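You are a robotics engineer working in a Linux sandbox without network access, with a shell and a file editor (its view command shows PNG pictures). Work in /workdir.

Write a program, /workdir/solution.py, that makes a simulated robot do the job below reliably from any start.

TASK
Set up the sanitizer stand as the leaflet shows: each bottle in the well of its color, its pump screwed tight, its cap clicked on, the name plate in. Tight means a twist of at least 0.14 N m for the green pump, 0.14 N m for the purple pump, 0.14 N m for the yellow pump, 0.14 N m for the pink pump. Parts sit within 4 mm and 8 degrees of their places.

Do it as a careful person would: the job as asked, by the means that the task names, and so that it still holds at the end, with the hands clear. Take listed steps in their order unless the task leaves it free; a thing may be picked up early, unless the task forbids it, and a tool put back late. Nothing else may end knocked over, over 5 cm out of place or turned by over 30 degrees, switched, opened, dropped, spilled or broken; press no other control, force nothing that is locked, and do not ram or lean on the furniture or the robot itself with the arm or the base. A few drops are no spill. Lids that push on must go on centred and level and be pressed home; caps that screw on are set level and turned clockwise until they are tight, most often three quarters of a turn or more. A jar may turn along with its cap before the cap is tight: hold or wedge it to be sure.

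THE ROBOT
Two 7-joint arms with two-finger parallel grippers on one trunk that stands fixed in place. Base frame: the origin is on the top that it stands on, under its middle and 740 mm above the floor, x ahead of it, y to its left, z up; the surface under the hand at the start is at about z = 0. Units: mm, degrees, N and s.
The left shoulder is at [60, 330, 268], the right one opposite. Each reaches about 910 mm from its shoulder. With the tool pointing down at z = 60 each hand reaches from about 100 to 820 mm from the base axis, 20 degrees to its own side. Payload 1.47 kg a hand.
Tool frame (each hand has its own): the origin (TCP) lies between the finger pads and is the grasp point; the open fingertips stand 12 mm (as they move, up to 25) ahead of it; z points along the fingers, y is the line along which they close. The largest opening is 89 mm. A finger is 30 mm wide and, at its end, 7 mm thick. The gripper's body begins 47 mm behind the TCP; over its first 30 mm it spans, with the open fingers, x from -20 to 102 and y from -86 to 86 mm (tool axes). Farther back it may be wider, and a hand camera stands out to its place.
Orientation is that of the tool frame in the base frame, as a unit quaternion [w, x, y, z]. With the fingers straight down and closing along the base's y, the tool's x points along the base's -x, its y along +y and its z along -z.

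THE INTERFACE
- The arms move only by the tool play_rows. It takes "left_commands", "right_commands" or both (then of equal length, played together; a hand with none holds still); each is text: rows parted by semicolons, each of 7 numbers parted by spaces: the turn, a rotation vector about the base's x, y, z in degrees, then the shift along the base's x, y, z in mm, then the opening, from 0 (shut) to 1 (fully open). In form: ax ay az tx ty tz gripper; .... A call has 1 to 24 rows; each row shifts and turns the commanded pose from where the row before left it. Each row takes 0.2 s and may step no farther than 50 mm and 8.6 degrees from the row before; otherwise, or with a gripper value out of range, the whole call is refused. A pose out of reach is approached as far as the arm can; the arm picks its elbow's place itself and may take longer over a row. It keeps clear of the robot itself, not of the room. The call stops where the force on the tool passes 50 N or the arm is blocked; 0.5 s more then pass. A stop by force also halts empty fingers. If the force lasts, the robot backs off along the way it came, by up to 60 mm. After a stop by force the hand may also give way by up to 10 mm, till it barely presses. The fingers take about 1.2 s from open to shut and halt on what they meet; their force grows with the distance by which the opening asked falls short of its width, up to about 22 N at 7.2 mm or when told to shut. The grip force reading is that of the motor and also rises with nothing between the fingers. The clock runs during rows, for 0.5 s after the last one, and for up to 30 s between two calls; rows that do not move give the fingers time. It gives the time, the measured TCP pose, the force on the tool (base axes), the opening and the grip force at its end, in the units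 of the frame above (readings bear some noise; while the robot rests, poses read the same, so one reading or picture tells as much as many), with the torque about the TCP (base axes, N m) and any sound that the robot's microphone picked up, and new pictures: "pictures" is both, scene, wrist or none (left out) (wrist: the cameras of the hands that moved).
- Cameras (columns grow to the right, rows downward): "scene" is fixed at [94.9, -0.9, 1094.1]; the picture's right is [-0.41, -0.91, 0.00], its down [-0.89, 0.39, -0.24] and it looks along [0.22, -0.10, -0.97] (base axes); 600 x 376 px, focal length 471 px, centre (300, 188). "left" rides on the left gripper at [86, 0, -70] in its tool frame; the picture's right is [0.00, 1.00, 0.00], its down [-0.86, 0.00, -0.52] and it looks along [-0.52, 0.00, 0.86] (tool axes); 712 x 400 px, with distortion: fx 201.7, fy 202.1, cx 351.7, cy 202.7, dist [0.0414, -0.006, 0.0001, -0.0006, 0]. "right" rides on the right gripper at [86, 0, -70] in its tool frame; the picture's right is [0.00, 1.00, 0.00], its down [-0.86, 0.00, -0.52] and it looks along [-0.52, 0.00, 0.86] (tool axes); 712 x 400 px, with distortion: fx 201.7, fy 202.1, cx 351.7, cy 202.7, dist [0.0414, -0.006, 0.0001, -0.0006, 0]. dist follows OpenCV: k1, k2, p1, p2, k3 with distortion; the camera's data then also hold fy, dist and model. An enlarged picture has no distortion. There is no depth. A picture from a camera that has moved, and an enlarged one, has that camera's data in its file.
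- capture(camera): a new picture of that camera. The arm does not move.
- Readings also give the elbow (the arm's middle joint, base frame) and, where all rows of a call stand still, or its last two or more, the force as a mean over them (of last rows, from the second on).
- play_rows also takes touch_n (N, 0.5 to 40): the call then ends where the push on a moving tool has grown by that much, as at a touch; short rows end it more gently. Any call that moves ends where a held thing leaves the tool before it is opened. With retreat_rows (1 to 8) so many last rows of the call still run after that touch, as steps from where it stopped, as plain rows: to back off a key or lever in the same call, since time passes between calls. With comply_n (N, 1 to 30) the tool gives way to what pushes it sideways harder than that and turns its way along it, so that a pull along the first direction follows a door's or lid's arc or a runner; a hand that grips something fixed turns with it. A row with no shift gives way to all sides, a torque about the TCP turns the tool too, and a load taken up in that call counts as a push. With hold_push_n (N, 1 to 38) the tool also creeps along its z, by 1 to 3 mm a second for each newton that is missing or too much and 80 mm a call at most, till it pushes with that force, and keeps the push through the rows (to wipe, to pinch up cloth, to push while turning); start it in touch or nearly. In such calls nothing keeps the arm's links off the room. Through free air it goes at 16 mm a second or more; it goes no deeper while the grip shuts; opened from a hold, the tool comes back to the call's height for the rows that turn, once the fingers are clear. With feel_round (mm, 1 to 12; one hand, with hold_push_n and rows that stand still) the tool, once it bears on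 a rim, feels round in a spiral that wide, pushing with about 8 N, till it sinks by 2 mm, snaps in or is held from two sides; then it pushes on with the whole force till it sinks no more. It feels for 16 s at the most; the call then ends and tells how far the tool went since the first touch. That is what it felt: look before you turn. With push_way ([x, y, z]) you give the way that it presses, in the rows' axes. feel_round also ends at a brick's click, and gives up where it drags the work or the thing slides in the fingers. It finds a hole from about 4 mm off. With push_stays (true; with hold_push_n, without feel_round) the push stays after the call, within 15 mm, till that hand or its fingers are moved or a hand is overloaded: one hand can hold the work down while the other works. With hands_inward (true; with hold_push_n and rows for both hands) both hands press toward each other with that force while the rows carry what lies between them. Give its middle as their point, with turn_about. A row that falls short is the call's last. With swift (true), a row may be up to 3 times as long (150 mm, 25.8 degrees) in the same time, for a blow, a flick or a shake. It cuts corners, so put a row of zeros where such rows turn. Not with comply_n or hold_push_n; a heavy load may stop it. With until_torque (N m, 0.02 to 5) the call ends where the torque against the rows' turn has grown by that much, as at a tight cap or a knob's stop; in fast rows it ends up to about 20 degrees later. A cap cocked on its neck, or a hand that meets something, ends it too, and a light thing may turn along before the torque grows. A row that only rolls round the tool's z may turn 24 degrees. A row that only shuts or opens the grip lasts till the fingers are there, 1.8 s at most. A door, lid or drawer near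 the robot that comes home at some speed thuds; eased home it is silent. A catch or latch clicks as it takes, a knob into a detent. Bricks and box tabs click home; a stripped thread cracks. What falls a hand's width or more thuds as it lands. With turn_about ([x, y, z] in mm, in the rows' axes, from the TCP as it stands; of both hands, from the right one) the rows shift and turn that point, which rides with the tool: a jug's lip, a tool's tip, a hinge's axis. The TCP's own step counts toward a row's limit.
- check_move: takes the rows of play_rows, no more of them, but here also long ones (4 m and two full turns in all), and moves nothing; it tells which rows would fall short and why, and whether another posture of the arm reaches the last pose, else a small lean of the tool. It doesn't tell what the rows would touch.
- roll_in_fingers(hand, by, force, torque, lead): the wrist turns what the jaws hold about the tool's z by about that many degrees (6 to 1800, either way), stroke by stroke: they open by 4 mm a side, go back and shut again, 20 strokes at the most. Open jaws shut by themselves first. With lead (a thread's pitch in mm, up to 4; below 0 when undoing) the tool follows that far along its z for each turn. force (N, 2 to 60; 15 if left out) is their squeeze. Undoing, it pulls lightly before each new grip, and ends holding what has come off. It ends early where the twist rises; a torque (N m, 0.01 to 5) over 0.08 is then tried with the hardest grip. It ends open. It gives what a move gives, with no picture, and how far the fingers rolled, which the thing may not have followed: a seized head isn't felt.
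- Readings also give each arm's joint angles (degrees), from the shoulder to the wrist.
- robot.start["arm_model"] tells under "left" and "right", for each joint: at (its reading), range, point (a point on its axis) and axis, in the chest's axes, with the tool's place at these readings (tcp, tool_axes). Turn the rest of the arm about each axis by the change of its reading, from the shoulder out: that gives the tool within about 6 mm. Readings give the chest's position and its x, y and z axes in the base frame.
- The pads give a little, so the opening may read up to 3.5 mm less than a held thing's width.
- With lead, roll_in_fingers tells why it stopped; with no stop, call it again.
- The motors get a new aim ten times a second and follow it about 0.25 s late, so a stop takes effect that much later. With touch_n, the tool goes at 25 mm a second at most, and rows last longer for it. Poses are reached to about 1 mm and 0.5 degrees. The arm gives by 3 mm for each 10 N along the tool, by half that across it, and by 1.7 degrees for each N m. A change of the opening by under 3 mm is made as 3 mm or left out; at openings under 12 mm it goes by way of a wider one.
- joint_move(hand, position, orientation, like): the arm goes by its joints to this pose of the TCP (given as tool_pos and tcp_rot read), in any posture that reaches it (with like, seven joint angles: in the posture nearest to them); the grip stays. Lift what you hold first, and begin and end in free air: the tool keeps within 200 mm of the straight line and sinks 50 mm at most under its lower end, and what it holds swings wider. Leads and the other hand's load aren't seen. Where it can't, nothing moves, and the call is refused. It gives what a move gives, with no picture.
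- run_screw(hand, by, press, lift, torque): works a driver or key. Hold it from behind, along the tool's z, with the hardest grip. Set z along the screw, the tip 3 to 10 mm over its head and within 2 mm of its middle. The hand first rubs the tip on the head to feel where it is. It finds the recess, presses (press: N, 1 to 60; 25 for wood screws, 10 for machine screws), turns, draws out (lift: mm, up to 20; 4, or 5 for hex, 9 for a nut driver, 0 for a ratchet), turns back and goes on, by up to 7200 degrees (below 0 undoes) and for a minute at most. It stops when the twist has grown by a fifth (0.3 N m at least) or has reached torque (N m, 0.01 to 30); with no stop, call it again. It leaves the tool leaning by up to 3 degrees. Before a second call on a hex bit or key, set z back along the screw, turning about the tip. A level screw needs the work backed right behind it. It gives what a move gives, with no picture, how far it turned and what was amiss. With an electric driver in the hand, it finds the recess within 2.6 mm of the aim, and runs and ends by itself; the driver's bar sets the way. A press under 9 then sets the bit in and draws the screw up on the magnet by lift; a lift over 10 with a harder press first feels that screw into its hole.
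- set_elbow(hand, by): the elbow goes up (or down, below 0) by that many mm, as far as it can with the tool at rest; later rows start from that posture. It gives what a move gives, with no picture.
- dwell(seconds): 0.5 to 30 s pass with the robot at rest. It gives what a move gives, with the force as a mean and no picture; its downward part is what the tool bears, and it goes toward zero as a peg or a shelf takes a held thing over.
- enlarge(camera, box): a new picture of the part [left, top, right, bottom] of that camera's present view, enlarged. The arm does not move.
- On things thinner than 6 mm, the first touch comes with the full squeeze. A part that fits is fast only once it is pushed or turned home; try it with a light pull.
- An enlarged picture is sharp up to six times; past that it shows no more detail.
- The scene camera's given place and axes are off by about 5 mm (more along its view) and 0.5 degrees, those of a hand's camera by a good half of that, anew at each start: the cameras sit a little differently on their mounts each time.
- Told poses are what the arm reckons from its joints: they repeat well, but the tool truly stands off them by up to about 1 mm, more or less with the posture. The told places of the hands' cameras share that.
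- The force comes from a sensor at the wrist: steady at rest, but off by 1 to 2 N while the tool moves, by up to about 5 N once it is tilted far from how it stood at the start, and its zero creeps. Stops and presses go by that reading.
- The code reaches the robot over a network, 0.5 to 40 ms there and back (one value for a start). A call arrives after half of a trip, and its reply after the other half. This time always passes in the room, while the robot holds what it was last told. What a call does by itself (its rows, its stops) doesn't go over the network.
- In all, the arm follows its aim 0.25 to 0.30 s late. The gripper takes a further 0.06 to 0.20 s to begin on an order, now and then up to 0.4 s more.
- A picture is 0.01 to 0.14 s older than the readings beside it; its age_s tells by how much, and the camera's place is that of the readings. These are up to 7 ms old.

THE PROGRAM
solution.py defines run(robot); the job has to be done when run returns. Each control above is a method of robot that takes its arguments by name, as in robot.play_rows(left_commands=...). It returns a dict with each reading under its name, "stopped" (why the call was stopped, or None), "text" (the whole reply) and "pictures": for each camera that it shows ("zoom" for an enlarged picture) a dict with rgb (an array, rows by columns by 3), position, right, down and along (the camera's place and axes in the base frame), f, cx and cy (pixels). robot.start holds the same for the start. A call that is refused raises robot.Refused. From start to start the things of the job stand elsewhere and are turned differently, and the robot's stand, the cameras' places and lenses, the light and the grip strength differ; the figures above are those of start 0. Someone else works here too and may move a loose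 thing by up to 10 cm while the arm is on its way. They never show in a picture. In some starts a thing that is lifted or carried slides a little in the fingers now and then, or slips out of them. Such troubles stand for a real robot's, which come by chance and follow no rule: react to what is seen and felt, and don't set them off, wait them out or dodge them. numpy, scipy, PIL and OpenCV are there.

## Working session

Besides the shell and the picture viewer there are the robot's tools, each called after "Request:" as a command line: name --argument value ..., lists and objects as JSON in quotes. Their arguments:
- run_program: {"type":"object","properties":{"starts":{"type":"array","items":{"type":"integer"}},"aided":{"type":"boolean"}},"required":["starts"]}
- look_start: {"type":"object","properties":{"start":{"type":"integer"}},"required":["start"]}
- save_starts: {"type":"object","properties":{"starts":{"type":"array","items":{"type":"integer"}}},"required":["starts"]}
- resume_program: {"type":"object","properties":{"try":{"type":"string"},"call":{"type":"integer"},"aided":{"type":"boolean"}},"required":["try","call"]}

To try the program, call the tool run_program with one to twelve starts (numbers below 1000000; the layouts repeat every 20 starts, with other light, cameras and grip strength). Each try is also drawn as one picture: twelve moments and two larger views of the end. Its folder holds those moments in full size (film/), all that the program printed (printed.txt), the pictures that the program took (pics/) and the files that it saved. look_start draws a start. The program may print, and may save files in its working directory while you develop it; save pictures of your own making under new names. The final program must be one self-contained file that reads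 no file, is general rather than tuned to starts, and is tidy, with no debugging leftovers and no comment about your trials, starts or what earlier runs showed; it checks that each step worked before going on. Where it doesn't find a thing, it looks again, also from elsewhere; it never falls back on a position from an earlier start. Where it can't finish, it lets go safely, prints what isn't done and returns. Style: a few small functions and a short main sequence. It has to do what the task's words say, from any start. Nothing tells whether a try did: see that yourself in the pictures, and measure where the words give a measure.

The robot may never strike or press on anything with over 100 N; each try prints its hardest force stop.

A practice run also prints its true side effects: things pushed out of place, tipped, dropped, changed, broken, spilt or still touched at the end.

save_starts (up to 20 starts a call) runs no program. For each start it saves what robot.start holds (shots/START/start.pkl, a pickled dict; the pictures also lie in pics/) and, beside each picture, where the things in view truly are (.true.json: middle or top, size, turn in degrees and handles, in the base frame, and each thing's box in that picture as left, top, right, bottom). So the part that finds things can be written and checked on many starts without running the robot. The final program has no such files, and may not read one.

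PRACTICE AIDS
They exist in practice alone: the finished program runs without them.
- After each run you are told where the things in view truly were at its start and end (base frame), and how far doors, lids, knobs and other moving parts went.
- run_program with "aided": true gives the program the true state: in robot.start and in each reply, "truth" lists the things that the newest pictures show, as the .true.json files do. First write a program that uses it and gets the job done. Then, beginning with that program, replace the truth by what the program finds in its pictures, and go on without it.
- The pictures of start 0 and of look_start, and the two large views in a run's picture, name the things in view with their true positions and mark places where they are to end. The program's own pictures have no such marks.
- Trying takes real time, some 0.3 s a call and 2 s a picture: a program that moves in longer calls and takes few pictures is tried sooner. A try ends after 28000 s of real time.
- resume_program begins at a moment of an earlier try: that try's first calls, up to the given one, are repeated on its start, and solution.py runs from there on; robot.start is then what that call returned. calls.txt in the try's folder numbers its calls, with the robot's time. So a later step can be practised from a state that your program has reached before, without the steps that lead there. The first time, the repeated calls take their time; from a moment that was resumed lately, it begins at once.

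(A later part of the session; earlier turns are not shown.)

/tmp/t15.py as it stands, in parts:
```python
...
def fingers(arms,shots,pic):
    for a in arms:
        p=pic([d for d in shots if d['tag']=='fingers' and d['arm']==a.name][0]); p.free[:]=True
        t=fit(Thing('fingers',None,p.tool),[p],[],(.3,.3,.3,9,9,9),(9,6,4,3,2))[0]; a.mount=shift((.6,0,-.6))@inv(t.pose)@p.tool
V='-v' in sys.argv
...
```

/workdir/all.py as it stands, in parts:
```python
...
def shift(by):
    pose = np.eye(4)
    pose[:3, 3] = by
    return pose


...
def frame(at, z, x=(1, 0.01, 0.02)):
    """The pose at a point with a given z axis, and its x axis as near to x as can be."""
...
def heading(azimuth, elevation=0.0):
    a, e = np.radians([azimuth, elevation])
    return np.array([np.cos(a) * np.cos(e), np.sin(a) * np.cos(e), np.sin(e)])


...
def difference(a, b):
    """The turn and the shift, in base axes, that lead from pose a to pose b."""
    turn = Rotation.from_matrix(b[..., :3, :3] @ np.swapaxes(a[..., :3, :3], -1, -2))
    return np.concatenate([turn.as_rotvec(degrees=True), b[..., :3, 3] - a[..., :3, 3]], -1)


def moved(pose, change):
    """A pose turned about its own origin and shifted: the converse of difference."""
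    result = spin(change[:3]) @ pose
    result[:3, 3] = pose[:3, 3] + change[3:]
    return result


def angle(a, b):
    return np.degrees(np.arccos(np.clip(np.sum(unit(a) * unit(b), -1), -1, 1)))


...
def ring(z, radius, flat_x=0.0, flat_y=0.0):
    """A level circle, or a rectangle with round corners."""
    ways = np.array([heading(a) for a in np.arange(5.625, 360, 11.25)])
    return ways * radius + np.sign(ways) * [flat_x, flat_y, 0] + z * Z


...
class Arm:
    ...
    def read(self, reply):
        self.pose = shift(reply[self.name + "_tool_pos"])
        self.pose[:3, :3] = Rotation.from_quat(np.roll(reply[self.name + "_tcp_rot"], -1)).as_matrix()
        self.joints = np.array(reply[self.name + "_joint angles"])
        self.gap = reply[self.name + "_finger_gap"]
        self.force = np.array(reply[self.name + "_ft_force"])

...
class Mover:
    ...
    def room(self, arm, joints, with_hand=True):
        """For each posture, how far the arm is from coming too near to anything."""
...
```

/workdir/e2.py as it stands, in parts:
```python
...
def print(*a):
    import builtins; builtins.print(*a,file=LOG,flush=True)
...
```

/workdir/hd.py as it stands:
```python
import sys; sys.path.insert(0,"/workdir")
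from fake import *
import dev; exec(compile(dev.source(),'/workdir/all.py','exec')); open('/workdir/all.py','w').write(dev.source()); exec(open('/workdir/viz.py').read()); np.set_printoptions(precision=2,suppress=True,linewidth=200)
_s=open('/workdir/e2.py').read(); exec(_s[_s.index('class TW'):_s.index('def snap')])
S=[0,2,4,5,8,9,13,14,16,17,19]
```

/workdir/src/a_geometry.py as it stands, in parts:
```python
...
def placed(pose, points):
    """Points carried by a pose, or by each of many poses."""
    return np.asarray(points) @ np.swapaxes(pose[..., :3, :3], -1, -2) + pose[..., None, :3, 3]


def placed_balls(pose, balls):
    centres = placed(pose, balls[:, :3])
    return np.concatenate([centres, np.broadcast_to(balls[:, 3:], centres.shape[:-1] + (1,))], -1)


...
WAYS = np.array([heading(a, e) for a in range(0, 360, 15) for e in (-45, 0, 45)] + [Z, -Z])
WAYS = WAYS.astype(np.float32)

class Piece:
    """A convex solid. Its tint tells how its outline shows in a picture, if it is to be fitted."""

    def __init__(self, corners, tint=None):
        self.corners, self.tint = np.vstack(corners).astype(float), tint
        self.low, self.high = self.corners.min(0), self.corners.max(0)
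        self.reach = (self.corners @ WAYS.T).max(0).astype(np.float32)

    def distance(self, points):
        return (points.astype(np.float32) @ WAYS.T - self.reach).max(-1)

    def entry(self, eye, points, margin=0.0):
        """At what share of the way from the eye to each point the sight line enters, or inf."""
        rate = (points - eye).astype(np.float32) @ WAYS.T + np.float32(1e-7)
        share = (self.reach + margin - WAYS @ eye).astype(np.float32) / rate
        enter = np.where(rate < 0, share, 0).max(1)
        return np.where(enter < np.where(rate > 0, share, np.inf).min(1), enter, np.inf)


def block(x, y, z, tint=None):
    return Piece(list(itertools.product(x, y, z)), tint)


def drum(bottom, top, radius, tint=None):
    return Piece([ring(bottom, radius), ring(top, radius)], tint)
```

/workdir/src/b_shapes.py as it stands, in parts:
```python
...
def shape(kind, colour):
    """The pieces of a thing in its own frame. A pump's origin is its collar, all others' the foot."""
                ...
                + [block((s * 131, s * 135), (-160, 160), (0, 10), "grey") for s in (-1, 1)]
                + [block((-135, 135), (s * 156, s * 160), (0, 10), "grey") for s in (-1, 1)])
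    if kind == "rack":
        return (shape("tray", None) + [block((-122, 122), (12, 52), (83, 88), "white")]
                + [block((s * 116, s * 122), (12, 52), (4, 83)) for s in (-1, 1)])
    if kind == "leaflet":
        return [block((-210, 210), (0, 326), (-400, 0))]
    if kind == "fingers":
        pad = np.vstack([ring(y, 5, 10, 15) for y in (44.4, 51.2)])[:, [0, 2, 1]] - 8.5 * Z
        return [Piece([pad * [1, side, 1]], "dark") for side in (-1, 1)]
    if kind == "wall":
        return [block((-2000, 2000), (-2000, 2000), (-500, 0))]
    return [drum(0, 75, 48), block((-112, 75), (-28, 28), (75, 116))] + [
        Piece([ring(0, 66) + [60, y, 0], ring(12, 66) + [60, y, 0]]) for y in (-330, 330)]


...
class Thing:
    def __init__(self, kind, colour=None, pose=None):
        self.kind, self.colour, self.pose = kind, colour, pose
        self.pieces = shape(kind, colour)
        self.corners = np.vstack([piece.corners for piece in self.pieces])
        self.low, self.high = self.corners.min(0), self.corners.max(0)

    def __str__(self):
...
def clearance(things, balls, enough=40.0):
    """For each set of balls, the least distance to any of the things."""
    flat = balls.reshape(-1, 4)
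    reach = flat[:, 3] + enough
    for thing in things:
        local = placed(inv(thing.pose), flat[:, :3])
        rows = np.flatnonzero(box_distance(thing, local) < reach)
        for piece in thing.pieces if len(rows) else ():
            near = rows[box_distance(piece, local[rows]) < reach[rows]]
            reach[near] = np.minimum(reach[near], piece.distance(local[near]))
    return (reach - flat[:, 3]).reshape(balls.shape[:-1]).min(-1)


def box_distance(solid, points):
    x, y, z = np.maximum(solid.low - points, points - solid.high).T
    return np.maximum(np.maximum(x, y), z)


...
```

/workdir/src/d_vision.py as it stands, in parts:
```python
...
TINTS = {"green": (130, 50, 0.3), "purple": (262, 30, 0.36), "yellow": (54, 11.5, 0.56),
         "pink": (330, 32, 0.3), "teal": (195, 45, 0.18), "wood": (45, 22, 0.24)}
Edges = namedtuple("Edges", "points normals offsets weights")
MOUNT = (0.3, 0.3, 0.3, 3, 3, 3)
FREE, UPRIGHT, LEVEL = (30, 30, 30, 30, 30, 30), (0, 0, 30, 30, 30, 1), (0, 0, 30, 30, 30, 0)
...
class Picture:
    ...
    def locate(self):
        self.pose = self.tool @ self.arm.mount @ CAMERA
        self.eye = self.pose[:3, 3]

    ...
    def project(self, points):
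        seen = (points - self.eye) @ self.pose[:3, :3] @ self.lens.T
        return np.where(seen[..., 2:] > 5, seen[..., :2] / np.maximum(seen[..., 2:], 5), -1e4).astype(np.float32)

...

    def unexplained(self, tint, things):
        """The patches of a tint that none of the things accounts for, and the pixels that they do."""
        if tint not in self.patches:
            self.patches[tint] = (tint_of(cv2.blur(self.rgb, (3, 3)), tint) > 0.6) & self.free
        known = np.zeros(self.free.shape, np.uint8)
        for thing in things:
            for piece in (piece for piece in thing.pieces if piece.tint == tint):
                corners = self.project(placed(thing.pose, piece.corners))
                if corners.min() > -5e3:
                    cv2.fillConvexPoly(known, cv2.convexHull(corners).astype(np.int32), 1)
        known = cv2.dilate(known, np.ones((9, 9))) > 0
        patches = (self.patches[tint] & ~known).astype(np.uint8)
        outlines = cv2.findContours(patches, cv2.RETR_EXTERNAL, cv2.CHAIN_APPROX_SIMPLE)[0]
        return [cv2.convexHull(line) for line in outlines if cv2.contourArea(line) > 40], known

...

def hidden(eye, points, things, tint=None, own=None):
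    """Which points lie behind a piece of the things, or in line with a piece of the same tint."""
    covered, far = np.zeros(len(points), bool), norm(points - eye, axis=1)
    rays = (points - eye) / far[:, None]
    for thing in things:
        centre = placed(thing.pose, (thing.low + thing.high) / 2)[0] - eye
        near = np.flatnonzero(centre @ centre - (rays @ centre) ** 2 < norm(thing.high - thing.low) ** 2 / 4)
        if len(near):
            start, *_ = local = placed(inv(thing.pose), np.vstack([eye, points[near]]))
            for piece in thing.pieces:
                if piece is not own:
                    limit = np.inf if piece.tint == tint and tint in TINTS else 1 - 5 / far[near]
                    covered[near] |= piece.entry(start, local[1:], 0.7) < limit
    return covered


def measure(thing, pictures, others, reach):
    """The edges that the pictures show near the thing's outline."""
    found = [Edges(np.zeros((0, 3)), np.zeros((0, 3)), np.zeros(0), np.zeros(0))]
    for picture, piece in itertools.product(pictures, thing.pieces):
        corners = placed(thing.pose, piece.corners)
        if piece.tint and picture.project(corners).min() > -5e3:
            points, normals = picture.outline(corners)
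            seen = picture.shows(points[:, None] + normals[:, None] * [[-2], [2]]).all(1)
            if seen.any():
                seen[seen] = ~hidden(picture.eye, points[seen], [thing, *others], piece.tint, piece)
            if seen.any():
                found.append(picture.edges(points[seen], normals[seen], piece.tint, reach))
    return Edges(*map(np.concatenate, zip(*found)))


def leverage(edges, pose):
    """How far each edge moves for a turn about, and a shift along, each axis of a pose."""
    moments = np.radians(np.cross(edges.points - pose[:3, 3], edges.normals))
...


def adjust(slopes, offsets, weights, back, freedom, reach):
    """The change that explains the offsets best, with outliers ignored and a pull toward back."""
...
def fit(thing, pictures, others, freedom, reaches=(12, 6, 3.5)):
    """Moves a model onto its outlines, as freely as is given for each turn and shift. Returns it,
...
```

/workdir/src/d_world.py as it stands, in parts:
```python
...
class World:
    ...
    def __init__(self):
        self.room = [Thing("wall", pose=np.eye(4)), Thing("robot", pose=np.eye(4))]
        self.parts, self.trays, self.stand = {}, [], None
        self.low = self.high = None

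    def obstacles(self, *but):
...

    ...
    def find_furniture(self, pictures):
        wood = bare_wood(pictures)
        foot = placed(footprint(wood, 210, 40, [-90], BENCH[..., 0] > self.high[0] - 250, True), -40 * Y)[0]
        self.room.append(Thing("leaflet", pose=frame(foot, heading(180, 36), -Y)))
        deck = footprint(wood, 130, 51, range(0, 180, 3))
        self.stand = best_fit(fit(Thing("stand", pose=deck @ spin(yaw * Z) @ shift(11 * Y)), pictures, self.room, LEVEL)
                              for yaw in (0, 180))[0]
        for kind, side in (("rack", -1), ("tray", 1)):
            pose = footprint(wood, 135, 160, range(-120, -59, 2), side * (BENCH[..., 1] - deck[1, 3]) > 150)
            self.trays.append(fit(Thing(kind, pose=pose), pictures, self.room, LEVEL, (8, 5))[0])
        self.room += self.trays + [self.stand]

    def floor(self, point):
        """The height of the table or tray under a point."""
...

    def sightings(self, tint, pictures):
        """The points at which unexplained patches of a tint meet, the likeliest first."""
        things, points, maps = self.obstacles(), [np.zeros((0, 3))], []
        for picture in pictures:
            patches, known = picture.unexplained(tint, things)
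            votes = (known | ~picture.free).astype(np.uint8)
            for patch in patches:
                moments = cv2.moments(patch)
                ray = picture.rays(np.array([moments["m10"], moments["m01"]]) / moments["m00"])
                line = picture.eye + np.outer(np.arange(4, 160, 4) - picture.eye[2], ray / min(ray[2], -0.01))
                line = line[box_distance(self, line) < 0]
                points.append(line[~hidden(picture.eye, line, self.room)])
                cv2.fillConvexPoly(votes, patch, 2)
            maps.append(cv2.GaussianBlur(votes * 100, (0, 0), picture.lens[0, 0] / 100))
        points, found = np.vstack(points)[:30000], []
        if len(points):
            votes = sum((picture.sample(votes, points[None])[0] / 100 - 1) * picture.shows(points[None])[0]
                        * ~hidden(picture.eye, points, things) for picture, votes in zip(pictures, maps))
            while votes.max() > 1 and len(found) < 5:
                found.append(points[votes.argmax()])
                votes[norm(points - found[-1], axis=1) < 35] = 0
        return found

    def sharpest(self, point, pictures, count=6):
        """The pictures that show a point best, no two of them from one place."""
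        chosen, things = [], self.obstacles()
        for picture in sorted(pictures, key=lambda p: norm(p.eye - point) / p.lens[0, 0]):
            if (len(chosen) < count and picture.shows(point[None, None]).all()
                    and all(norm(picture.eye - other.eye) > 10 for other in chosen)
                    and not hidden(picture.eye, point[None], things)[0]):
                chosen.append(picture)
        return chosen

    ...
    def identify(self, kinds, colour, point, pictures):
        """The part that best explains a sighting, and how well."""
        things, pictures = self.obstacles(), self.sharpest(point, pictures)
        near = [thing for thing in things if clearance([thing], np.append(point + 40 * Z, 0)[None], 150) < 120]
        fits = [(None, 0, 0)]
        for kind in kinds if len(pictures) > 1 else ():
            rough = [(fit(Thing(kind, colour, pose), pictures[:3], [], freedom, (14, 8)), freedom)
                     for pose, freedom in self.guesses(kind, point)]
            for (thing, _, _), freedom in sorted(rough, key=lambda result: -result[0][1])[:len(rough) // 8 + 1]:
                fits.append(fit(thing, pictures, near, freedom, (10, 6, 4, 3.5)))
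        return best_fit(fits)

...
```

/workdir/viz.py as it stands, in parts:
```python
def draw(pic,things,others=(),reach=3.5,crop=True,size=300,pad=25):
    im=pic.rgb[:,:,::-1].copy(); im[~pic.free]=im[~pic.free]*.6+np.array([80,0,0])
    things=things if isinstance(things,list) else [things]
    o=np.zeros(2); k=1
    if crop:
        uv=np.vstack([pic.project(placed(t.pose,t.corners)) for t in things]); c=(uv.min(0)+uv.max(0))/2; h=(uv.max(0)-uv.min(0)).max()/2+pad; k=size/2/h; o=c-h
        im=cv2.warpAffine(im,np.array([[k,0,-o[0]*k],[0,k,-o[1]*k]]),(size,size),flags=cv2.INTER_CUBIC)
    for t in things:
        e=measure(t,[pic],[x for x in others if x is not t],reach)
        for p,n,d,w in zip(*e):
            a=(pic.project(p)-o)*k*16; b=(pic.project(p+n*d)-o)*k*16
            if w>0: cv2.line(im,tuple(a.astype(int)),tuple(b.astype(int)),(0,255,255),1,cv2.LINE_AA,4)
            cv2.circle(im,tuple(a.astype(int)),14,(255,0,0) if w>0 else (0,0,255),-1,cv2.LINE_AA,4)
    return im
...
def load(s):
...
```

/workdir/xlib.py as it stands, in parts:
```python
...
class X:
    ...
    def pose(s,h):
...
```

```bash
cd /workdir && python3 - <<'E'
p='/workdir/src/b_shapes.py'; s=open(p).read()
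s=s.replace('ring(y, 5, 10, 15) for y in (44.4, 51.2)])[:, [0, 2, 1]] - 8.5 * Z','ring(y, 2, 13, 18) for y in (44.4, 51.2)])[:, [0, 2, 1]] + [0.7, 0, -9.2]')
open(p,'w').write(s)
p='/workdir/src/d_vision.py'; s=open(p).read()
s=s.replace('MOUNT = (0.3, 0.3, 0.3, 3, 3, 3)','MOUNT = (0.3, 0.3, 0.3, 0.3, 0.3, 0.3)')
s+='''def mount_by_fingers(picture):
    """How far a camera sits off its place on the hand, from where it sees the open fingers."""
    picture.free[:] = True
    fingers = fit(Thing("fingers", pose=picture.tool), [picture], [], (0, 0, 0, 9, 9, 9), (9, 6, 4, 3, 2))[0]
    return inv(fingers.pose) @ picture.tool


def calibrate(arms, things, pictures, others):
    """Corrects how the cameras sit, so that all pictures agree on where the things stand."""
    count, first = len(arms) + len(things), [arm.mount for arm in arms]
    for reach in (5, 3):
        rows = []
        for (i, thing), picture in itertools.product(enumerate(things, len(arms)), pictures):
            edges = measure(thing, [picture], [other for other in others if other is not thing], reach)
            slopes = np.zeros((len(edges.points), count, 6))
            slopes[:, i] = leverage(edges, shift(thing.pose[:3, 3]))
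            slopes[:, arms.index(picture.arm)] = -leverage(edges, picture.tool)
            rows.append((slopes.reshape(-1, 6 * count), *edges[2:]))
        back = np.zeros((count, 6))
        back[:len(arms)] = [difference(arm.mount, mount) for arm, mount in zip(arms, first)]
        changes = adjust(*map(np.concatenate, zip(*rows)), back.ravel(),
                         MOUNT * len(arms) + LEVEL * len(things), reach).reshape(-1, 6)
        for arm, change in zip(arms, changes):
            arm.mount = moved(arm.mount, change)
        for thing, change in zip(things, changes[len(arms):]):
            thing.pose = moved(thing.pose, change)
        for picture in pictures:
            picture.locate()


'''
open(p,'w').write(s)
p='/workdir/src/d_world.py'; s=open(p).read()
s=s.replace('''                line = line[box_distance(self, line) < 0]
                points.append(line[~hidden(picture.eye, line, self.room)])
                cv2.fillConvexPoly(votes, patch, 2)
''','''                printed = hidden(picture.eye, line[:1], [self.leaflet])[0]
                cv2.fillConvexPoly(votes, patch, 1 if printed else 2)
                points.append(line[(box_distance(self, line) < 0) & ~printed])
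''').replace('''        self.room.append(Thing("leaflet", pose=frame(foot, heading(180, 36), -Y)))
''','''        self.leaflet = Thing("leaflet", pose=frame(foot, heading(180, 36), -Y))
''').replace('self.trays + [self.stand]','[self.leaflet, *self.trays, self.stand]').replace('''        self.parts, self.trays, self.stand = {}, [], None
        self.low = self.high = None''','''        self.parts, self.trays = {}, []
        self.low = self.high = self.stand = self.leaflet = None''')
open(p,'w').write(s)
p='/tmp/t15.py'; s=open(p).read()
s=s.replace("t=fit(Thing('fingers',None,p.tool),[p],[],(.3,.3,.3,9,9,9),(9,6,4,3,2))[0]; a.mount=shift((.6,0,-.6))@inv(t.pose)@p.tool","a.mount=mount_by_fingers(p)")
s=s.replace("o=[]\n","""o=[]
    for t in w.parts.values():
        if t.kind in('bottle','cap'): t.pose[2,3]=w.floor(t.pose[:3,3])
    calibrate(arms,[t for t in w.obstacles() if t.kind in('bottle','cap','stand')],[p for p in P if p.box],w.obstacles())
    M=pickle.load(open('mounts.pkl','rb')); print('  ',*[((a.mount-m)@[-15,0,180,1])[:3] for a,m in zip(arms,M[s])])
    C=[pic(d) for d in shots if 'pump' in d['tag']]
    for k,t in w.parts.items():
        if k[0]=='pump':
            t2,q,n=fit(t,[p for p in C if k[1] in p.tag],w.obstacles(t),FREE); print('    ',k[1],round(q,2),n,round(angle(t.pose[:3,2],t2.pose[:3,2]),1),(t2.pose-t.pose)[:3,3],round(angle(t2.pose[:3,2],Z)),t2.pose[:3,3]); t.pose=t2.pose
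""")
open(p,'w').write(s)
E
python3 -m cProfile -s tottime /tmp/t15.py 16 | head -32 | cut -c1-150
```

```text
16 -480.0 [696. 764.] [488. 144.] [ 0.56  0.61 -0.45] [ 0.12 -2.65  2.56] [ 0.37 -1.77  0.12]
    teal ['plate'] [157.11 492.37   8.  ] teal plate 0.64 222
   [-0.01 -0.21 -0.04] [ 0.35 -0.21  0.13]
     green 0.9 185 0.1 [ 0.66 -1.67  0.8 ] 91 [ 258.35 -104.06   20.35]
     purple 0.9 187 0.1 [ 1.06 -2.08  1.05] 88 [ 205.91 -223.17   19.71]
     yellow 0.85 172 2.8 [ 2.7  -1.5   3.68] 91 [ 190.92 -266.32   20.77]
     pink 0.88 120 1.6 [-0.03  0.37 -0.22] 89 [303.26 -67.62  19.62]
   b0.6 b0.7 b0.7 b0.9 c0.8 c0.9 c1.3 c1.6 p1.0 p1.2 p1.4 p1.5 p4.3 time 2.6 19.0
         9625191 function calls (9608644 primitive calls) in 23.109 seconds

   Ordered by: internal time

   ncalls  tottime  percall  cumtime  percall filename:lineno(function)
   113658    3.881    0.000    5.752    0.000 all.py:106(entry)
   365736    2.556    0.000    2.556    0.000 {method 'reduce' of 'numpy.ufunc' objects}
    12438    1.784    0.000    9.420    0.001 all.py:484(hidden)
    48866    1.453    0.000    1.515    0.000 all.py:425(project)
      123    0.748    0.006    0.748    0.006 {filter2D}
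    10334    0.722    0.000    4.167    0.000 all.py:462(edges)
     4231    0.644    0.000    0.953    0.000 all.py:379(tint_of)
    12304    0.566    0.000    3.129    0.000 all.py:451(outline)
    90183    0.531    0.000    0.711    0.000 all.py:52(placed)
   114851    0.442    0.000    0.995    0.000 _linalg.py:2623(norm)
    26562    0.425    0.000    1.425    0.000 numeric.py:1556(cross)
      308    0.411    0.001    0.411    0.001 {GaussianBlur}
   173606    0.390    0.000    0.612    0.000 numeric.py:1420(normalize_axis_tuple)
     1116    0.383    0.000   15.619    0.014 all.py:500(measure)
    23606    0.364    0.000    0.364    0.000 {remap}
   430513    0.341    0.000    0.341    0.000 {method 'astype' of 'numpy.ndarray' objects}
    14429    0.323    0.000    0.323    0.000 {built-in method scipy.ndimage._nd_image.correlate1d}
    30659    0.268    0.000    0.561    0.000 _linalg.py:557(inv)
    14429    0.265    0.000    0.531    0.000 _filters.py:656(_gaussian_kernel1d)
```

```bash
cd /workdir && python3 - <<'E'
p='/workdir/src/a_geometry.py'; s=open(p).read()
i=s.index('class Piece:')
s=s[:i]+'''class Piece:
    """A convex solid. Its tint tells how its outline shows in a picture, if it is to be fitted."""

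    def __init__(self, corners, tint=None, faces=WAYS):
        self.corners, self.tint, self.faces = np.vstack(corners).astype(float), tint, faces
        self.low, self.high = self.corners.min(0), self.corners.max(0)
        self.reach = (self.corners @ WAYS.T).max(0).astype(np.float32)
        self.face_reach = (self.corners @ faces.T).max(0)

    def distance(self, points):
        return (WAYS @ points.astype(np.float32).T - self.reach[:, None]).max(0)

    def entry(self, eye, points, margin=0.0):
        """At what share of the way from the eye to each point the sight line enters, or inf."""
        rate = self.faces @ (points - eye).T + 1e-9
        share = (self.face_reach + margin - self.faces @ eye)[:, None] / rate
        enter = np.where(rate < 0, share, 0).max(0)
        return np.where(enter < np.where(rate > 0, share, np.inf).min(0), enter, np.inf)


def block(x, y, z, tint=None):
    return Piece(list(itertools.product(x, y, z)), tint, np.array([X, Y, Z, -X, -Y, -Z]))


def drum(bottom, top, radius, tint=None):
    return Piece([ring(bottom, radius), ring(top, radius)], tint, np.vstack([WAYS[1:-2:3], Z, -Z]))


'''
open(p,'w').write(s)
p='/workdir/src/b_shapes.py'; s=open(p).read()
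s=s.replace('''    def __init__(self, kind, colour=None, pose=None):
        self.kind, self.colour, self.pose = kind, colour, pose
        self.pieces = shape(kind, colour)
        self.corners = np.vstack([piece.corners for piece in self.pieces])
        self.low, self.high = self.corners.min(0), self.corners.max(0)
''','''    def __init__(self, kind, colour=None, pose=np.eye(4)):
        self.kind, self.colour, self.pieces = kind, colour, shape(kind, colour)
        low, high = np.transpose([(piece.low, piece.high) for piece in self.pieces], (1, 0, 2))
        self.low, self.high = low.min(0), high.max(0)
        self.own_bounds = np.column_stack([(low + high) / 2, norm(high - low, axis=1) / 2])
        self.place(pose)

    def place(self, pose):
        self.pose, self.inverse, self.bounds = pose, inv(pose), placed_balls(pose, self.own_bounds)
''').replace('local = placed(inv(thing.pose), flat[:, :3])','local = placed(thing.inverse, flat[:, :3])')
open(p,'w').write(s)
p='/workdir/src/d_vision.py'; s=open(p).read()
i=s.index('def hidden('); j=s.index('def measure(')
s=s[:i]+'''def hidden(eye, points, things, tint=None, own=None):
    """Which points lie behind a piece of the things, or in line with a piece of the same tint."""
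    covered, far = np.zeros(len(points), bool), norm(points - eye, axis=1)
    pieces = [(thing, piece) for thing in things for piece in thing.pieces]
    bounds = np.concatenate([thing.bounds for thing in things])
    centres, radii = bounds[:, :3] - eye, bounds[:, 3]
    near = ((points - eye) / far[:, None] @ centres.T) ** 2 > (centres ** 2).sum(1) - radii ** 2
    for i in np.flatnonzero(near.any(0) & (radii < 1000)):
        thing, piece = pieces[i]
        if piece is not own:
            limit = np.inf if piece.tint == tint and tint in TINTS else 1 - 5 / far
            covered |= piece.entry(placed(thing.inverse, eye)[0], placed(thing.inverse, points), 0.7) < limit
    return covered


'''+s[j:]
s=s.replace('thing.pose = moved(thing.pose, change)','thing.place(moved(thing.pose, change))')
s=s.replace('''        corners = placed(thing.pose, piece.corners)
        if piece.tint and picture.project(corners).min() > -5e3:
''','''        corners = placed(thing.pose, piece.corners)
        if piece.tint and picture.frames(corners):
''').replace('''    def unexplained(''','''    def frames(self, corners):
        """Whether a solid lies in front of the camera and at least partly within the picture."""
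        pixels = self.project(corners)
        return pixels.min() > -5e3 and (pixels.max(0) > 0).all() and (pixels.min(0) < self.free.shape[::-1]).all()

    def unexplained(''').replace('''                corners = self.project(placed(thing.pose, piece.corners))
                if corners.min() > -5e3:
                    cv2.fillConvexPoly(known, cv2.convexHull(corners).astype(np.int32), 1)''','''                corners = placed(thing.pose, piece.corners)
                if self.frames(corners):
                    cv2.fillConvexPoly(known, cv2.convexHull(self.project(corners)).astype(np.int32), 1)''')
open(p,'w').write(s)
p='/workdir/viz.py'; s=open(p).read(); s=s.replace('placed(t.pose,t.corners)','placed(t.pose,np.vstack([x.corners for x in t.pieces]))'); open(p,'w').write(s)
p='/tmp/t15.py'; s=open(p).read()
s=s.replace("t2,q,n=fit(t,[p for p in C if k[1] in p.tag],w.obstacles(t),FREE); print('    ',k[1],round(q,2),n,round(angle(t.pose[:3,2],t2.pose[:3,2]),1),(t2.pose-t.pose)[:3,3],round(angle(t2.pose[:3,2],Z)),t2.pose[:3,3]); t.pose=t2.pose",
"""t.place(fit(t,w.sharpest(t.pose[:3,3],P,t),w.obstacles(t),FREE)[0].pose); t2,q,n=fit(t,[p for p in C if k[1] in p.tag],w.obstacles(t),FREE); o.append('|%.2f/%d/%.1f/%d'%(q,angle(t.pose[:3,2],t2.pose[:3,2]),norm((t2.pose-t.pose)[:3,3]),angle(t2.pose[:3,2],Z))); t.place(t2.pose)""").replace("t.pose[2,3]=w.floor(t.pose[:3,3])","t.pose[2,3]=w.floor(t.pose[:3,3]); t.place(t.pose)")
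open(p,'w').write(s)
p='/workdir/src/d_world.py'; s=open(p).read()
s=s.replace('''    def sharpest(self, point, pictures, count=6):''','''    def sharpest(self, point, pictures, own=None, count=6):''').replace('chosen, things = [], self.obstacles()','chosen, things = [], self.obstacles(own)').replace('Thing("wall", pose=np.eye(4)), Thing("robot", pose=np.eye(4))','Thing("wall"), Thing("robot")')
s=s.replace('''        near = [thing for thing in things if clearance([thing], np.append(point + 40 * Z, 0)[None], 150) < 120]\n''','').replace('fit(thing, pictures, near,','fit(thing, pictures, things,')
open(p,'w').write(s)
E
python3 /tmp/t15.py
```

```text
0 -676.0 [744. 572.] [540. -76.] [ 0.4   1.62 -0.36] [0.17 0.28 1.08] [ 0.52 -1.8  -1.  ]
    green ['bottle', 'pump', 'cap'] [373.1  173.31  24.  ] green bottle 0.69 232
    green ['bottle', 'pump', 'cap'] [378.82 181.02  60.  ] green bottle 0.69 232
    purple ['bottle', 'pump', 'cap'] [464.49  18.74  32.  ] purple bottle 0.69 264
    purple ['bottle', 'pump', 'cap'] [460.71  26.24  68.  ] purple bottle 0.69 264
    purple ['bottle', 'cap'] [464.18  28.07 104.  ] purple bottle 0.69 280
    purple ['bottle', 'cap'] [458.67  49.82  16.  ] purple bottle 0.68 264
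    purple ['bottle'] [457.86  -2.31   4.  ] purple bottle 0.69 264
    yellow ['bottle', 'pump', 'cap'] [400.07 254.3   76.  ] yellow bottle 0.67 163
    purple ['bottle'] [464.49  18.74  32.  ] purple bottle 0.69 264
   [-0.1   0.04 -0.13] [-0.07  0.01  0.28]
   b0.6 b0.6 b0.7 b0.9 c0.9 c0.9 c1.1 c1.3 p0.9 p1.0 p1.2 p2.3 p2.8 |0.82/3/1.5/130 |0.83/0/1.0/91 |0.85/1/1.1/88 |0.86/0/0.6/91 time 1.6 14.3
2 -528.0 [744. 716.] [536.  96.] [-0.21  1.43 -1.22] [-0.24 -1.55  1.86] [-0.38 -1.12 -0.01]
    purple ['bottle', 'pump', 'cap'] [303.65 500.28  20.  ] purple bottle 0.61 252
    purple ['bottle'] [289.54 516.39  48.  ] purple bottle 0.68 327
    purple ['bottle'] [290.25 492.62  76.  ] purple bottle 0.68 327
    purple ['bottle'] [297.29 474.95  44.  ] purple bottle 0.19 300
    purple ['bottle'] [264.86 516.57  20.  ] purple bottle 0.35 331
    teal ['plate'] [220.01 418.51  24.  ] teal plate 0.62 267
    teal ['plate'] [ 109.68 -339.64   16.  ] teal plate 0.11 42
    teal ['plate'] [207.41 447.18   8.  ] teal plate 0.4 275
    teal ['plate'] [232.61 389.84  40.  ] teal plate 0.49 271
    teal ['plate'] [128.74 330.12  28.  ] teal plate 0.16 42
    purple ['bottle'] [303.65 500.28  20.  ] purple bottle 0.61 252
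    teal ['plate'] [220.01 418.51  24.  ] teal plate 0.65 255
   [-0.09 -0.17  0.45] [-0.34 -0.49  0.69]
   b0.6 b0.6 b0.7 b0.9 c0.7 c0.8 c0.9 c1.0 p0.8 p1.2 p1.3 p2.0 p4.1 |0.85/1/0.5/86 |0.86/1/0.7/87 |0.90/0/0.8/88 |0.90/0/1.0/67 time 1.8 11.4
4 -524.0 [744. 724.] [540.  92.] [ 0.51  2.24 -0.58] [   0.07 -138.69  452.22] [-171.    -82.86  305.72]
    green ['bottle', 'pump', 'cap'] [332.84 182.5   20.  ] green pump 0.38 524
    green ['bottle', 'pump', 'cap'] [346.19 187.57  52.  ] green pump 0.31 503
    purple ['bottle', 'pump', 'cap'] [322.04 117.08  24.  ] purple pump 0.35 449
    purple ['bottle', 'pump', 'cap'] [316.32 149.95  40.  ] purple pump 0.41 470
    purple ['bottle', 'pump', 'cap'] [339.15 118.11  56.  ] purple pump 0.4 479
    purple ['bottle', 'pump', 'cap'] [505.1  404.99  28.  ] purple bottle 0.61 227
    purple ['bottle', 'pump', 'cap'] [487.6  397.66  60.  ] purple bottle 0.61 227
    yellow ['bottle', 'pump', 'cap'] [311.42  54.65  28.  ] yellow pump 0.39 536
    yellow ['bottle', 'pump', 'cap'] [333.39  58.17  56.  ] yellow pump 0.4 510
    yellow ['bottle', 'pump', 'cap'] [345.2  445.07   4.  ] yellow bottle 0.56 256
    yellow ['bottle', 'pump', 'cap'] [356.19 425.8   32.  ] yellow bottle 0.56 256
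    yellow ['bottle', 'pump', 'cap'] [348.92 443.01  64.  ] yellow bottle 0.56 280
    pink ['bottle', 'pump', 'cap'] [297.72 -17.12  28.  ] pink pump 0.46 540
    pink ['bottle', 'pump', 'cap'] [318.53  -1.98  52.  ] pink pump 0.37 527
    pink ['bottle', 'pump', 'cap'] [270.01 -52.69  24.  ] pink pump 0.63 496
    pink ['pump'] [294.98  11.58   8.  ] pink pump 0.37 552
    pink ['pump'] [326.68  18.91  80.  ] pink pump 0.37 476
    teal ['plate'] [354.51 153.95  32.  ] teal plate 0.46 267
    teal ['plate'] [123.22 308.04  20.  ] teal plate 0.12 103
    teal ['plate'] [332.54 170.     8.  ] teal plate 0.1 282
    teal ['plate'] [ 115.99 -314.65   12.  ] teal plate 0.04 87
    teal ['plate'] [ 96.15 285.46  12.  ] teal plate 0.07 93
    purple ['bottle', 'pump', 'cap'] [322.04 117.08  24.  ] purple pump 0.35 449
    purple ['bottle', 'pump', 'cap'] [316.32 149.95  40.  ] purple pump 0.41 470
    purple ['bottle', 'pump', 'cap'] [339.15 118.11  56.  ] purple pump 0.4 479
    purple ['bottle', 'pump', 'cap'] [505.1  404.99  28.  ] purple bottle 0.61 227
    yellow ['bottle', 'pump', 'cap'] [311.42  54.65  28.  ] yellow pump 0.39 536
    yellow ['bottle', 'pump', 'cap'] [333.39  58.17  56.  ] yellow pump 0.4 510
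    yellow ['bottle', 'pump', 'cap'] [345.2  445.07   4.  ] yellow bottle 0.56 256
    yellow ['pump', 'cap'] [312.01  87.64  40.  ] yellow pump 0.41 398
    pink ['pump'] [297.72 -17.12  28.  ] pink pump 0.46 540
    pink ['pump'] [318.53  -1.98  52.  ] pink pump 0.37 527
    pink ['pump'] [270.01 -52.69  24.  ] pink pump 0.63 496
    teal ['plate'] [354.51 153.95  32.  ] teal plate 0.46 267
    teal ['plate'] [123.22 308.04  20.  ] teal plate 0.12 103
    teal ['plate'] [332.54 170.     8.  ] teal plate 0.1 282
    teal ['plate'] [ 115.99 -314.65   12.  ] teal plate 0.04 87
    teal ['plate'] [ 96.15 285.46  12.  ] teal plate 0.07 93
   [0.18 0.2  0.22] [ 0.14  0.03 -0.15]
  MISSING ('plate', 'teal') [253.0, 400.0, 26.0]
   b0.6 b0.7 b3.6 b3.6 c0.6 c0.6 c0.7 c0.7 p0.6 p0.9 p1.3 p1.5 |0.81/4/1.0/89 |0.88/0/0.8/107 |0.89/1/2.6/89 |0.90/0/0.2/77 time 1.5 41.9
5 -576.0 [696. 664.] [488.  44.] [ 0.04  2.31 -3.09] [-0.28 -0.73  3.32] [0.18 0.56 0.48]
    green ['pump'] [ 231.08 -322.35   28.  ] green pump 0.64 405
    purple ['bottle', 'cap'] [ 86.2  131.11   4.  ] purple bottle 0.69 260
    purple ['bottle'] [ 88.96 121.46  84.  ] purple bottle 0.66 260
    purple ['bottle'] [ 74.27 134.07  44.  ] purple bottle 0.69 260
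    purple ['bottle'] [113.11 119.2   28.  ] purple bottle 0.63 260
    purple ['bottle'] [117.7  109.35 104.  ] purple bottle 0.24 273
    teal ['plate'] [304.09 102.57  16.  ] teal plate 0.26 276
    teal ['plate'] [187.11 406.75  32.  ] teal plate 0.39 183
    teal ['plate'] [163.67 408.32   4.  ] teal plate 0.58 149
    teal ['plate'] [209.45 389.18  56.  ] teal plate 0.63 154
    teal ['plate'] [ 105.19 -349.84   12.  ] teal plate 0.07 86
    green ['pump'] [ 231.08 -322.35   28.  ] green pump 0.68 373
    purple ['bottle'] [ 86.2  131.11   4.  ] purple bottle 0.69 260
    teal ['plate'] [304.09 102.57  16.  ] teal plate 0.26 276
    teal ['plate'] [187.11 406.75  32.  ] teal plate 0.39 183
    teal ['plate'] [163.67 408.32   4.  ] teal plate 0.58 149
   [-0.15 -0.62  0.23] [-0.01  0.3  -0.06]
   b0.6 b1.1 b1.1 b1.2 c0.5 c0.6 c0.6 c0.6 p1.4 p1.7 p1.8 p2.3 p3.0 |0.83/2/0.9/108 |0.83/4/1.2/89 |0.85/0/0.6/88 |0.87/0/0.3/97 time 1.7 12.5
8 -528.0 [744. 716.] [540.  96.] [-0.06  2.42 -2.46] [-0.05  0.62  2.46] [-0.12  0.54 -0.42]
    teal ['plate'] [114.22 313.33  16.  ] teal plate 0.12 36
    teal ['plate'] [230.23 416.63  24.  ] teal plate 0.57 271
    teal ['plate'] [270.58 404.11  76.  ] teal plate 0.69 248
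    teal ['plate'] [233.48 383.21  36.  ] teal plate 0.42 279
    teal ['plate'] [ 113.78 -324.64   16.  ] teal plate 0.08 63
    teal ['plate'] [114.22 313.33  16.  ] teal plate 0.12 36
    teal ['plate'] [230.23 416.63  24.  ] teal plate 0.57 271
   [ 0.18 -0.09  0.06] [ 0.11 -0.02 -0.3 ]
   b0.6 b0.9 b0.9 b0.9 c0.6 c0.6 c0.6 c0.8 p0.6 p0.8 p1.6 p1.9 p1.9 |0.82/1/0.7/34 |0.84/1/0.5/88 |0.85/1/0.9/106 |0.89/0/0.6/88 time 1.7 15.0
9 -828.0 [756. 420.] [ 536. -208.] [ 0.34  1.99 -3.7 ] [-0.55 -3.08  1.36] [ 0.74 -1.95 -0.67]
    yellow ['bottle', 'pump', 'cap'] [463.89 108.29  16.  ] yellow bottle 0.62 211
    yellow ['bottle', 'pump'] [459.21 107.5   52.  ] yellow bottle 0.67 194
    yellow ['bottle', 'pump'] [444.42  92.42  80.  ] yellow bottle 0.67 194
    yellow ['bottle'] [445.65  76.29  28.  ] yellow bottle 0.17 226
    teal ['plate'] [ 352.56 -126.84   40.  ] teal plate 0.21 148
    teal ['plate'] [253.9  137.23  36.  ] teal plate 0.34 112
    teal ['plate'] [252.37  60.46  32.  ] teal plate 0.29 146
    teal ['plate'] [  6.5  -45.05  56.  ] None 0 0
    teal ['plate'] [ 73.68  -4.39 112.  ] None 0 0
    teal ['plate'] [ 352.56 -126.84   40.  ] teal plate 0.21 148
    teal ['plate'] [253.9  137.23  36.  ] teal plate 0.34 112
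    teal ['plate'] [252.37  60.46  32.  ] teal plate 0.29 146
    teal ['plate'] [  6.5  -45.05  56.  ] None 0 0
    teal ['plate'] [ 73.68  -4.39 112.  ] None 0 0
   [-0.45  0.08 -0.03] [-0.88  0.38 -0.39]
  MISSING ('plate', 'teal') [253.0, 100.0, 26.0]
   b0.8 b0.9 b1.1 b1.4 c1.5 c1.7 c1.8 c2.7 p2.5 p2.5 p2.6 p3.5 |0.79/0/3.2/87 |0.81/0/5.9/87 |0.84/0/1.6/88 |0.87/1/1.2/92 time 1.8 15.9
13 -576.0 [740. 664.] [536.  44.] [0.08 2.33 0.43] [-0.15 -1.34  2.06] [ 0.42  0.58 -0.13]
    teal ['plate'] [229.98 314.79  28.  ] teal plate 0.52 284
   [ 0.06 -0.08  0.29] [-0.31  0.12  0.93]
   b0.6 b0.7 b0.8 b1.0 c0.5 c0.6 c0.6 c0.8 p0.9 p1.6 p1.6 p2.7 p3.1 |0.69/6/1.8/88 |0.82/0/0.8/86 |0.84/0/0.5/136 |0.91/0/0.5/90 time 1.7 9.6
14 -576.0 [748. 672.] [536.  44.] [ 0.33  2.29 -0.2 ] [ 0.08 -0.89  3.07] [ 0.18 -1.33  0.25]
    teal ['plate'] [49.96 -5.56 52.  ] teal plate 0.05 111
    teal ['plate'] [ 108.16 -336.32   12.  ] teal plate 0.07 64
    teal ['plate'] [247.27 341.25  32.  ] teal plate 0.69 273
    teal ['plate'] [ 49.11 278.68  12.  ] teal plate 0.2 57
    teal ['plate'] [125.27 308.07  28.  ] teal plate 0.08 72
    teal ['plate'] [49.96 -5.56 52.  ] teal plate 0.05 111
    teal ['plate'] [ 108.16 -336.32   12.  ] teal plate 0.07 64
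    teal ['plate'] [247.27 341.25  32.  ] teal plate 0.69 273
   [-0.43 -0.19 -0.1 ] [-0.17 -0.03 -0.2 ]
   b0.6 b0.6 b0.7 b0.8 c0.7 c0.9 c1.0 c1.0 p0.6 p1.0 p1.7 p1.8 p3.3 |0.78/2/0.3/85 |0.80/0/0.8/92 |0.86/0/0.8/88 |0.90/0/0.8/89 time 1.9 11.8
16 -480.0 [696. 764.] [488. 144.] [ 0.56  0.62 -0.44] [-0.   -2.27  2.74] [ 0.37 -1.76  0.13]
    teal ['plate'] [157.11 492.37   8.  ] teal plate 0.64 222
   [-0.   -0.22 -0.04] [ 0.36 -0.22  0.13]
   b0.6 b0.7 b0.7 b0.9 c0.8 c0.9 c1.4 c1.6 p1.0 p1.2 p1.4 p1.5 p4.3 |0.84/0/3.1/91 |0.88/1/0.9/88 |0.90/1/1.5/87 |0.91/1/1.2/91 time 1.7 11.7
17 -684.0 [696. 572.] [488. -56.] [-0.05 -0.2  -0.72] [-0.26  0.77  3.45] [ 0.57 -0.46  1.47]
    green ['bottle'] [ 73.55 247.46   4.  ] green bottle 0.47 199
    teal ['plate'] [214.3 218.7  48. ] teal plate 0.4 231
    teal ['plate'] [184.13 252.72   4.  ] teal plate 0.59 231
    teal ['plate'] [176.39 297.71   4.  ] teal plate 0.17 160
    teal ['plate'] [50.39  4.24 56.  ] teal plate 0.02 94
    teal ['plate'] [ 74.53  -4.12 108.  ] teal plate 0.05 188
    teal ['plate'] [214.3 218.7  48. ] teal plate 0.4 231
    teal ['plate'] [184.13 252.72   4.  ] teal plate 0.59 231
   [ 0.34 -0.73  0.35] [ 0.34 -0.21 -0.18]
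   b1.2 b1.3 b1.6 b1.9 c0.5 c0.6 c0.6 c1.6 p0.9 p1.3 p1.3 p1.3 p2.9 |0.74/1/1.0/3 |0.88/0/0.7/91 |0.88/1/1.5/134 |0.93/0/1.1/84 time 1.8 11.8
19 -628.0 [744. 612.] [540.  -4.] [ 0.1   1.87 -2.74] [-0.08  1.89  1.18] [-0.25  0.12 -0.76]
   [ 0.38  0.32 -0.53] [-0.13  0.61 -0.64]
   b0.5 b0.5 b1.0 b1.1 c0.5 c1.0 c1.0 c1.3 p1.0 p2.0 p2.2 p2.3 p2.4 |0.85/1/0.3/90 |0.85/1/2.7/107 |0.86/0/0.7/90 |0.93/0/0.4/107 time 1.6 10.1
```

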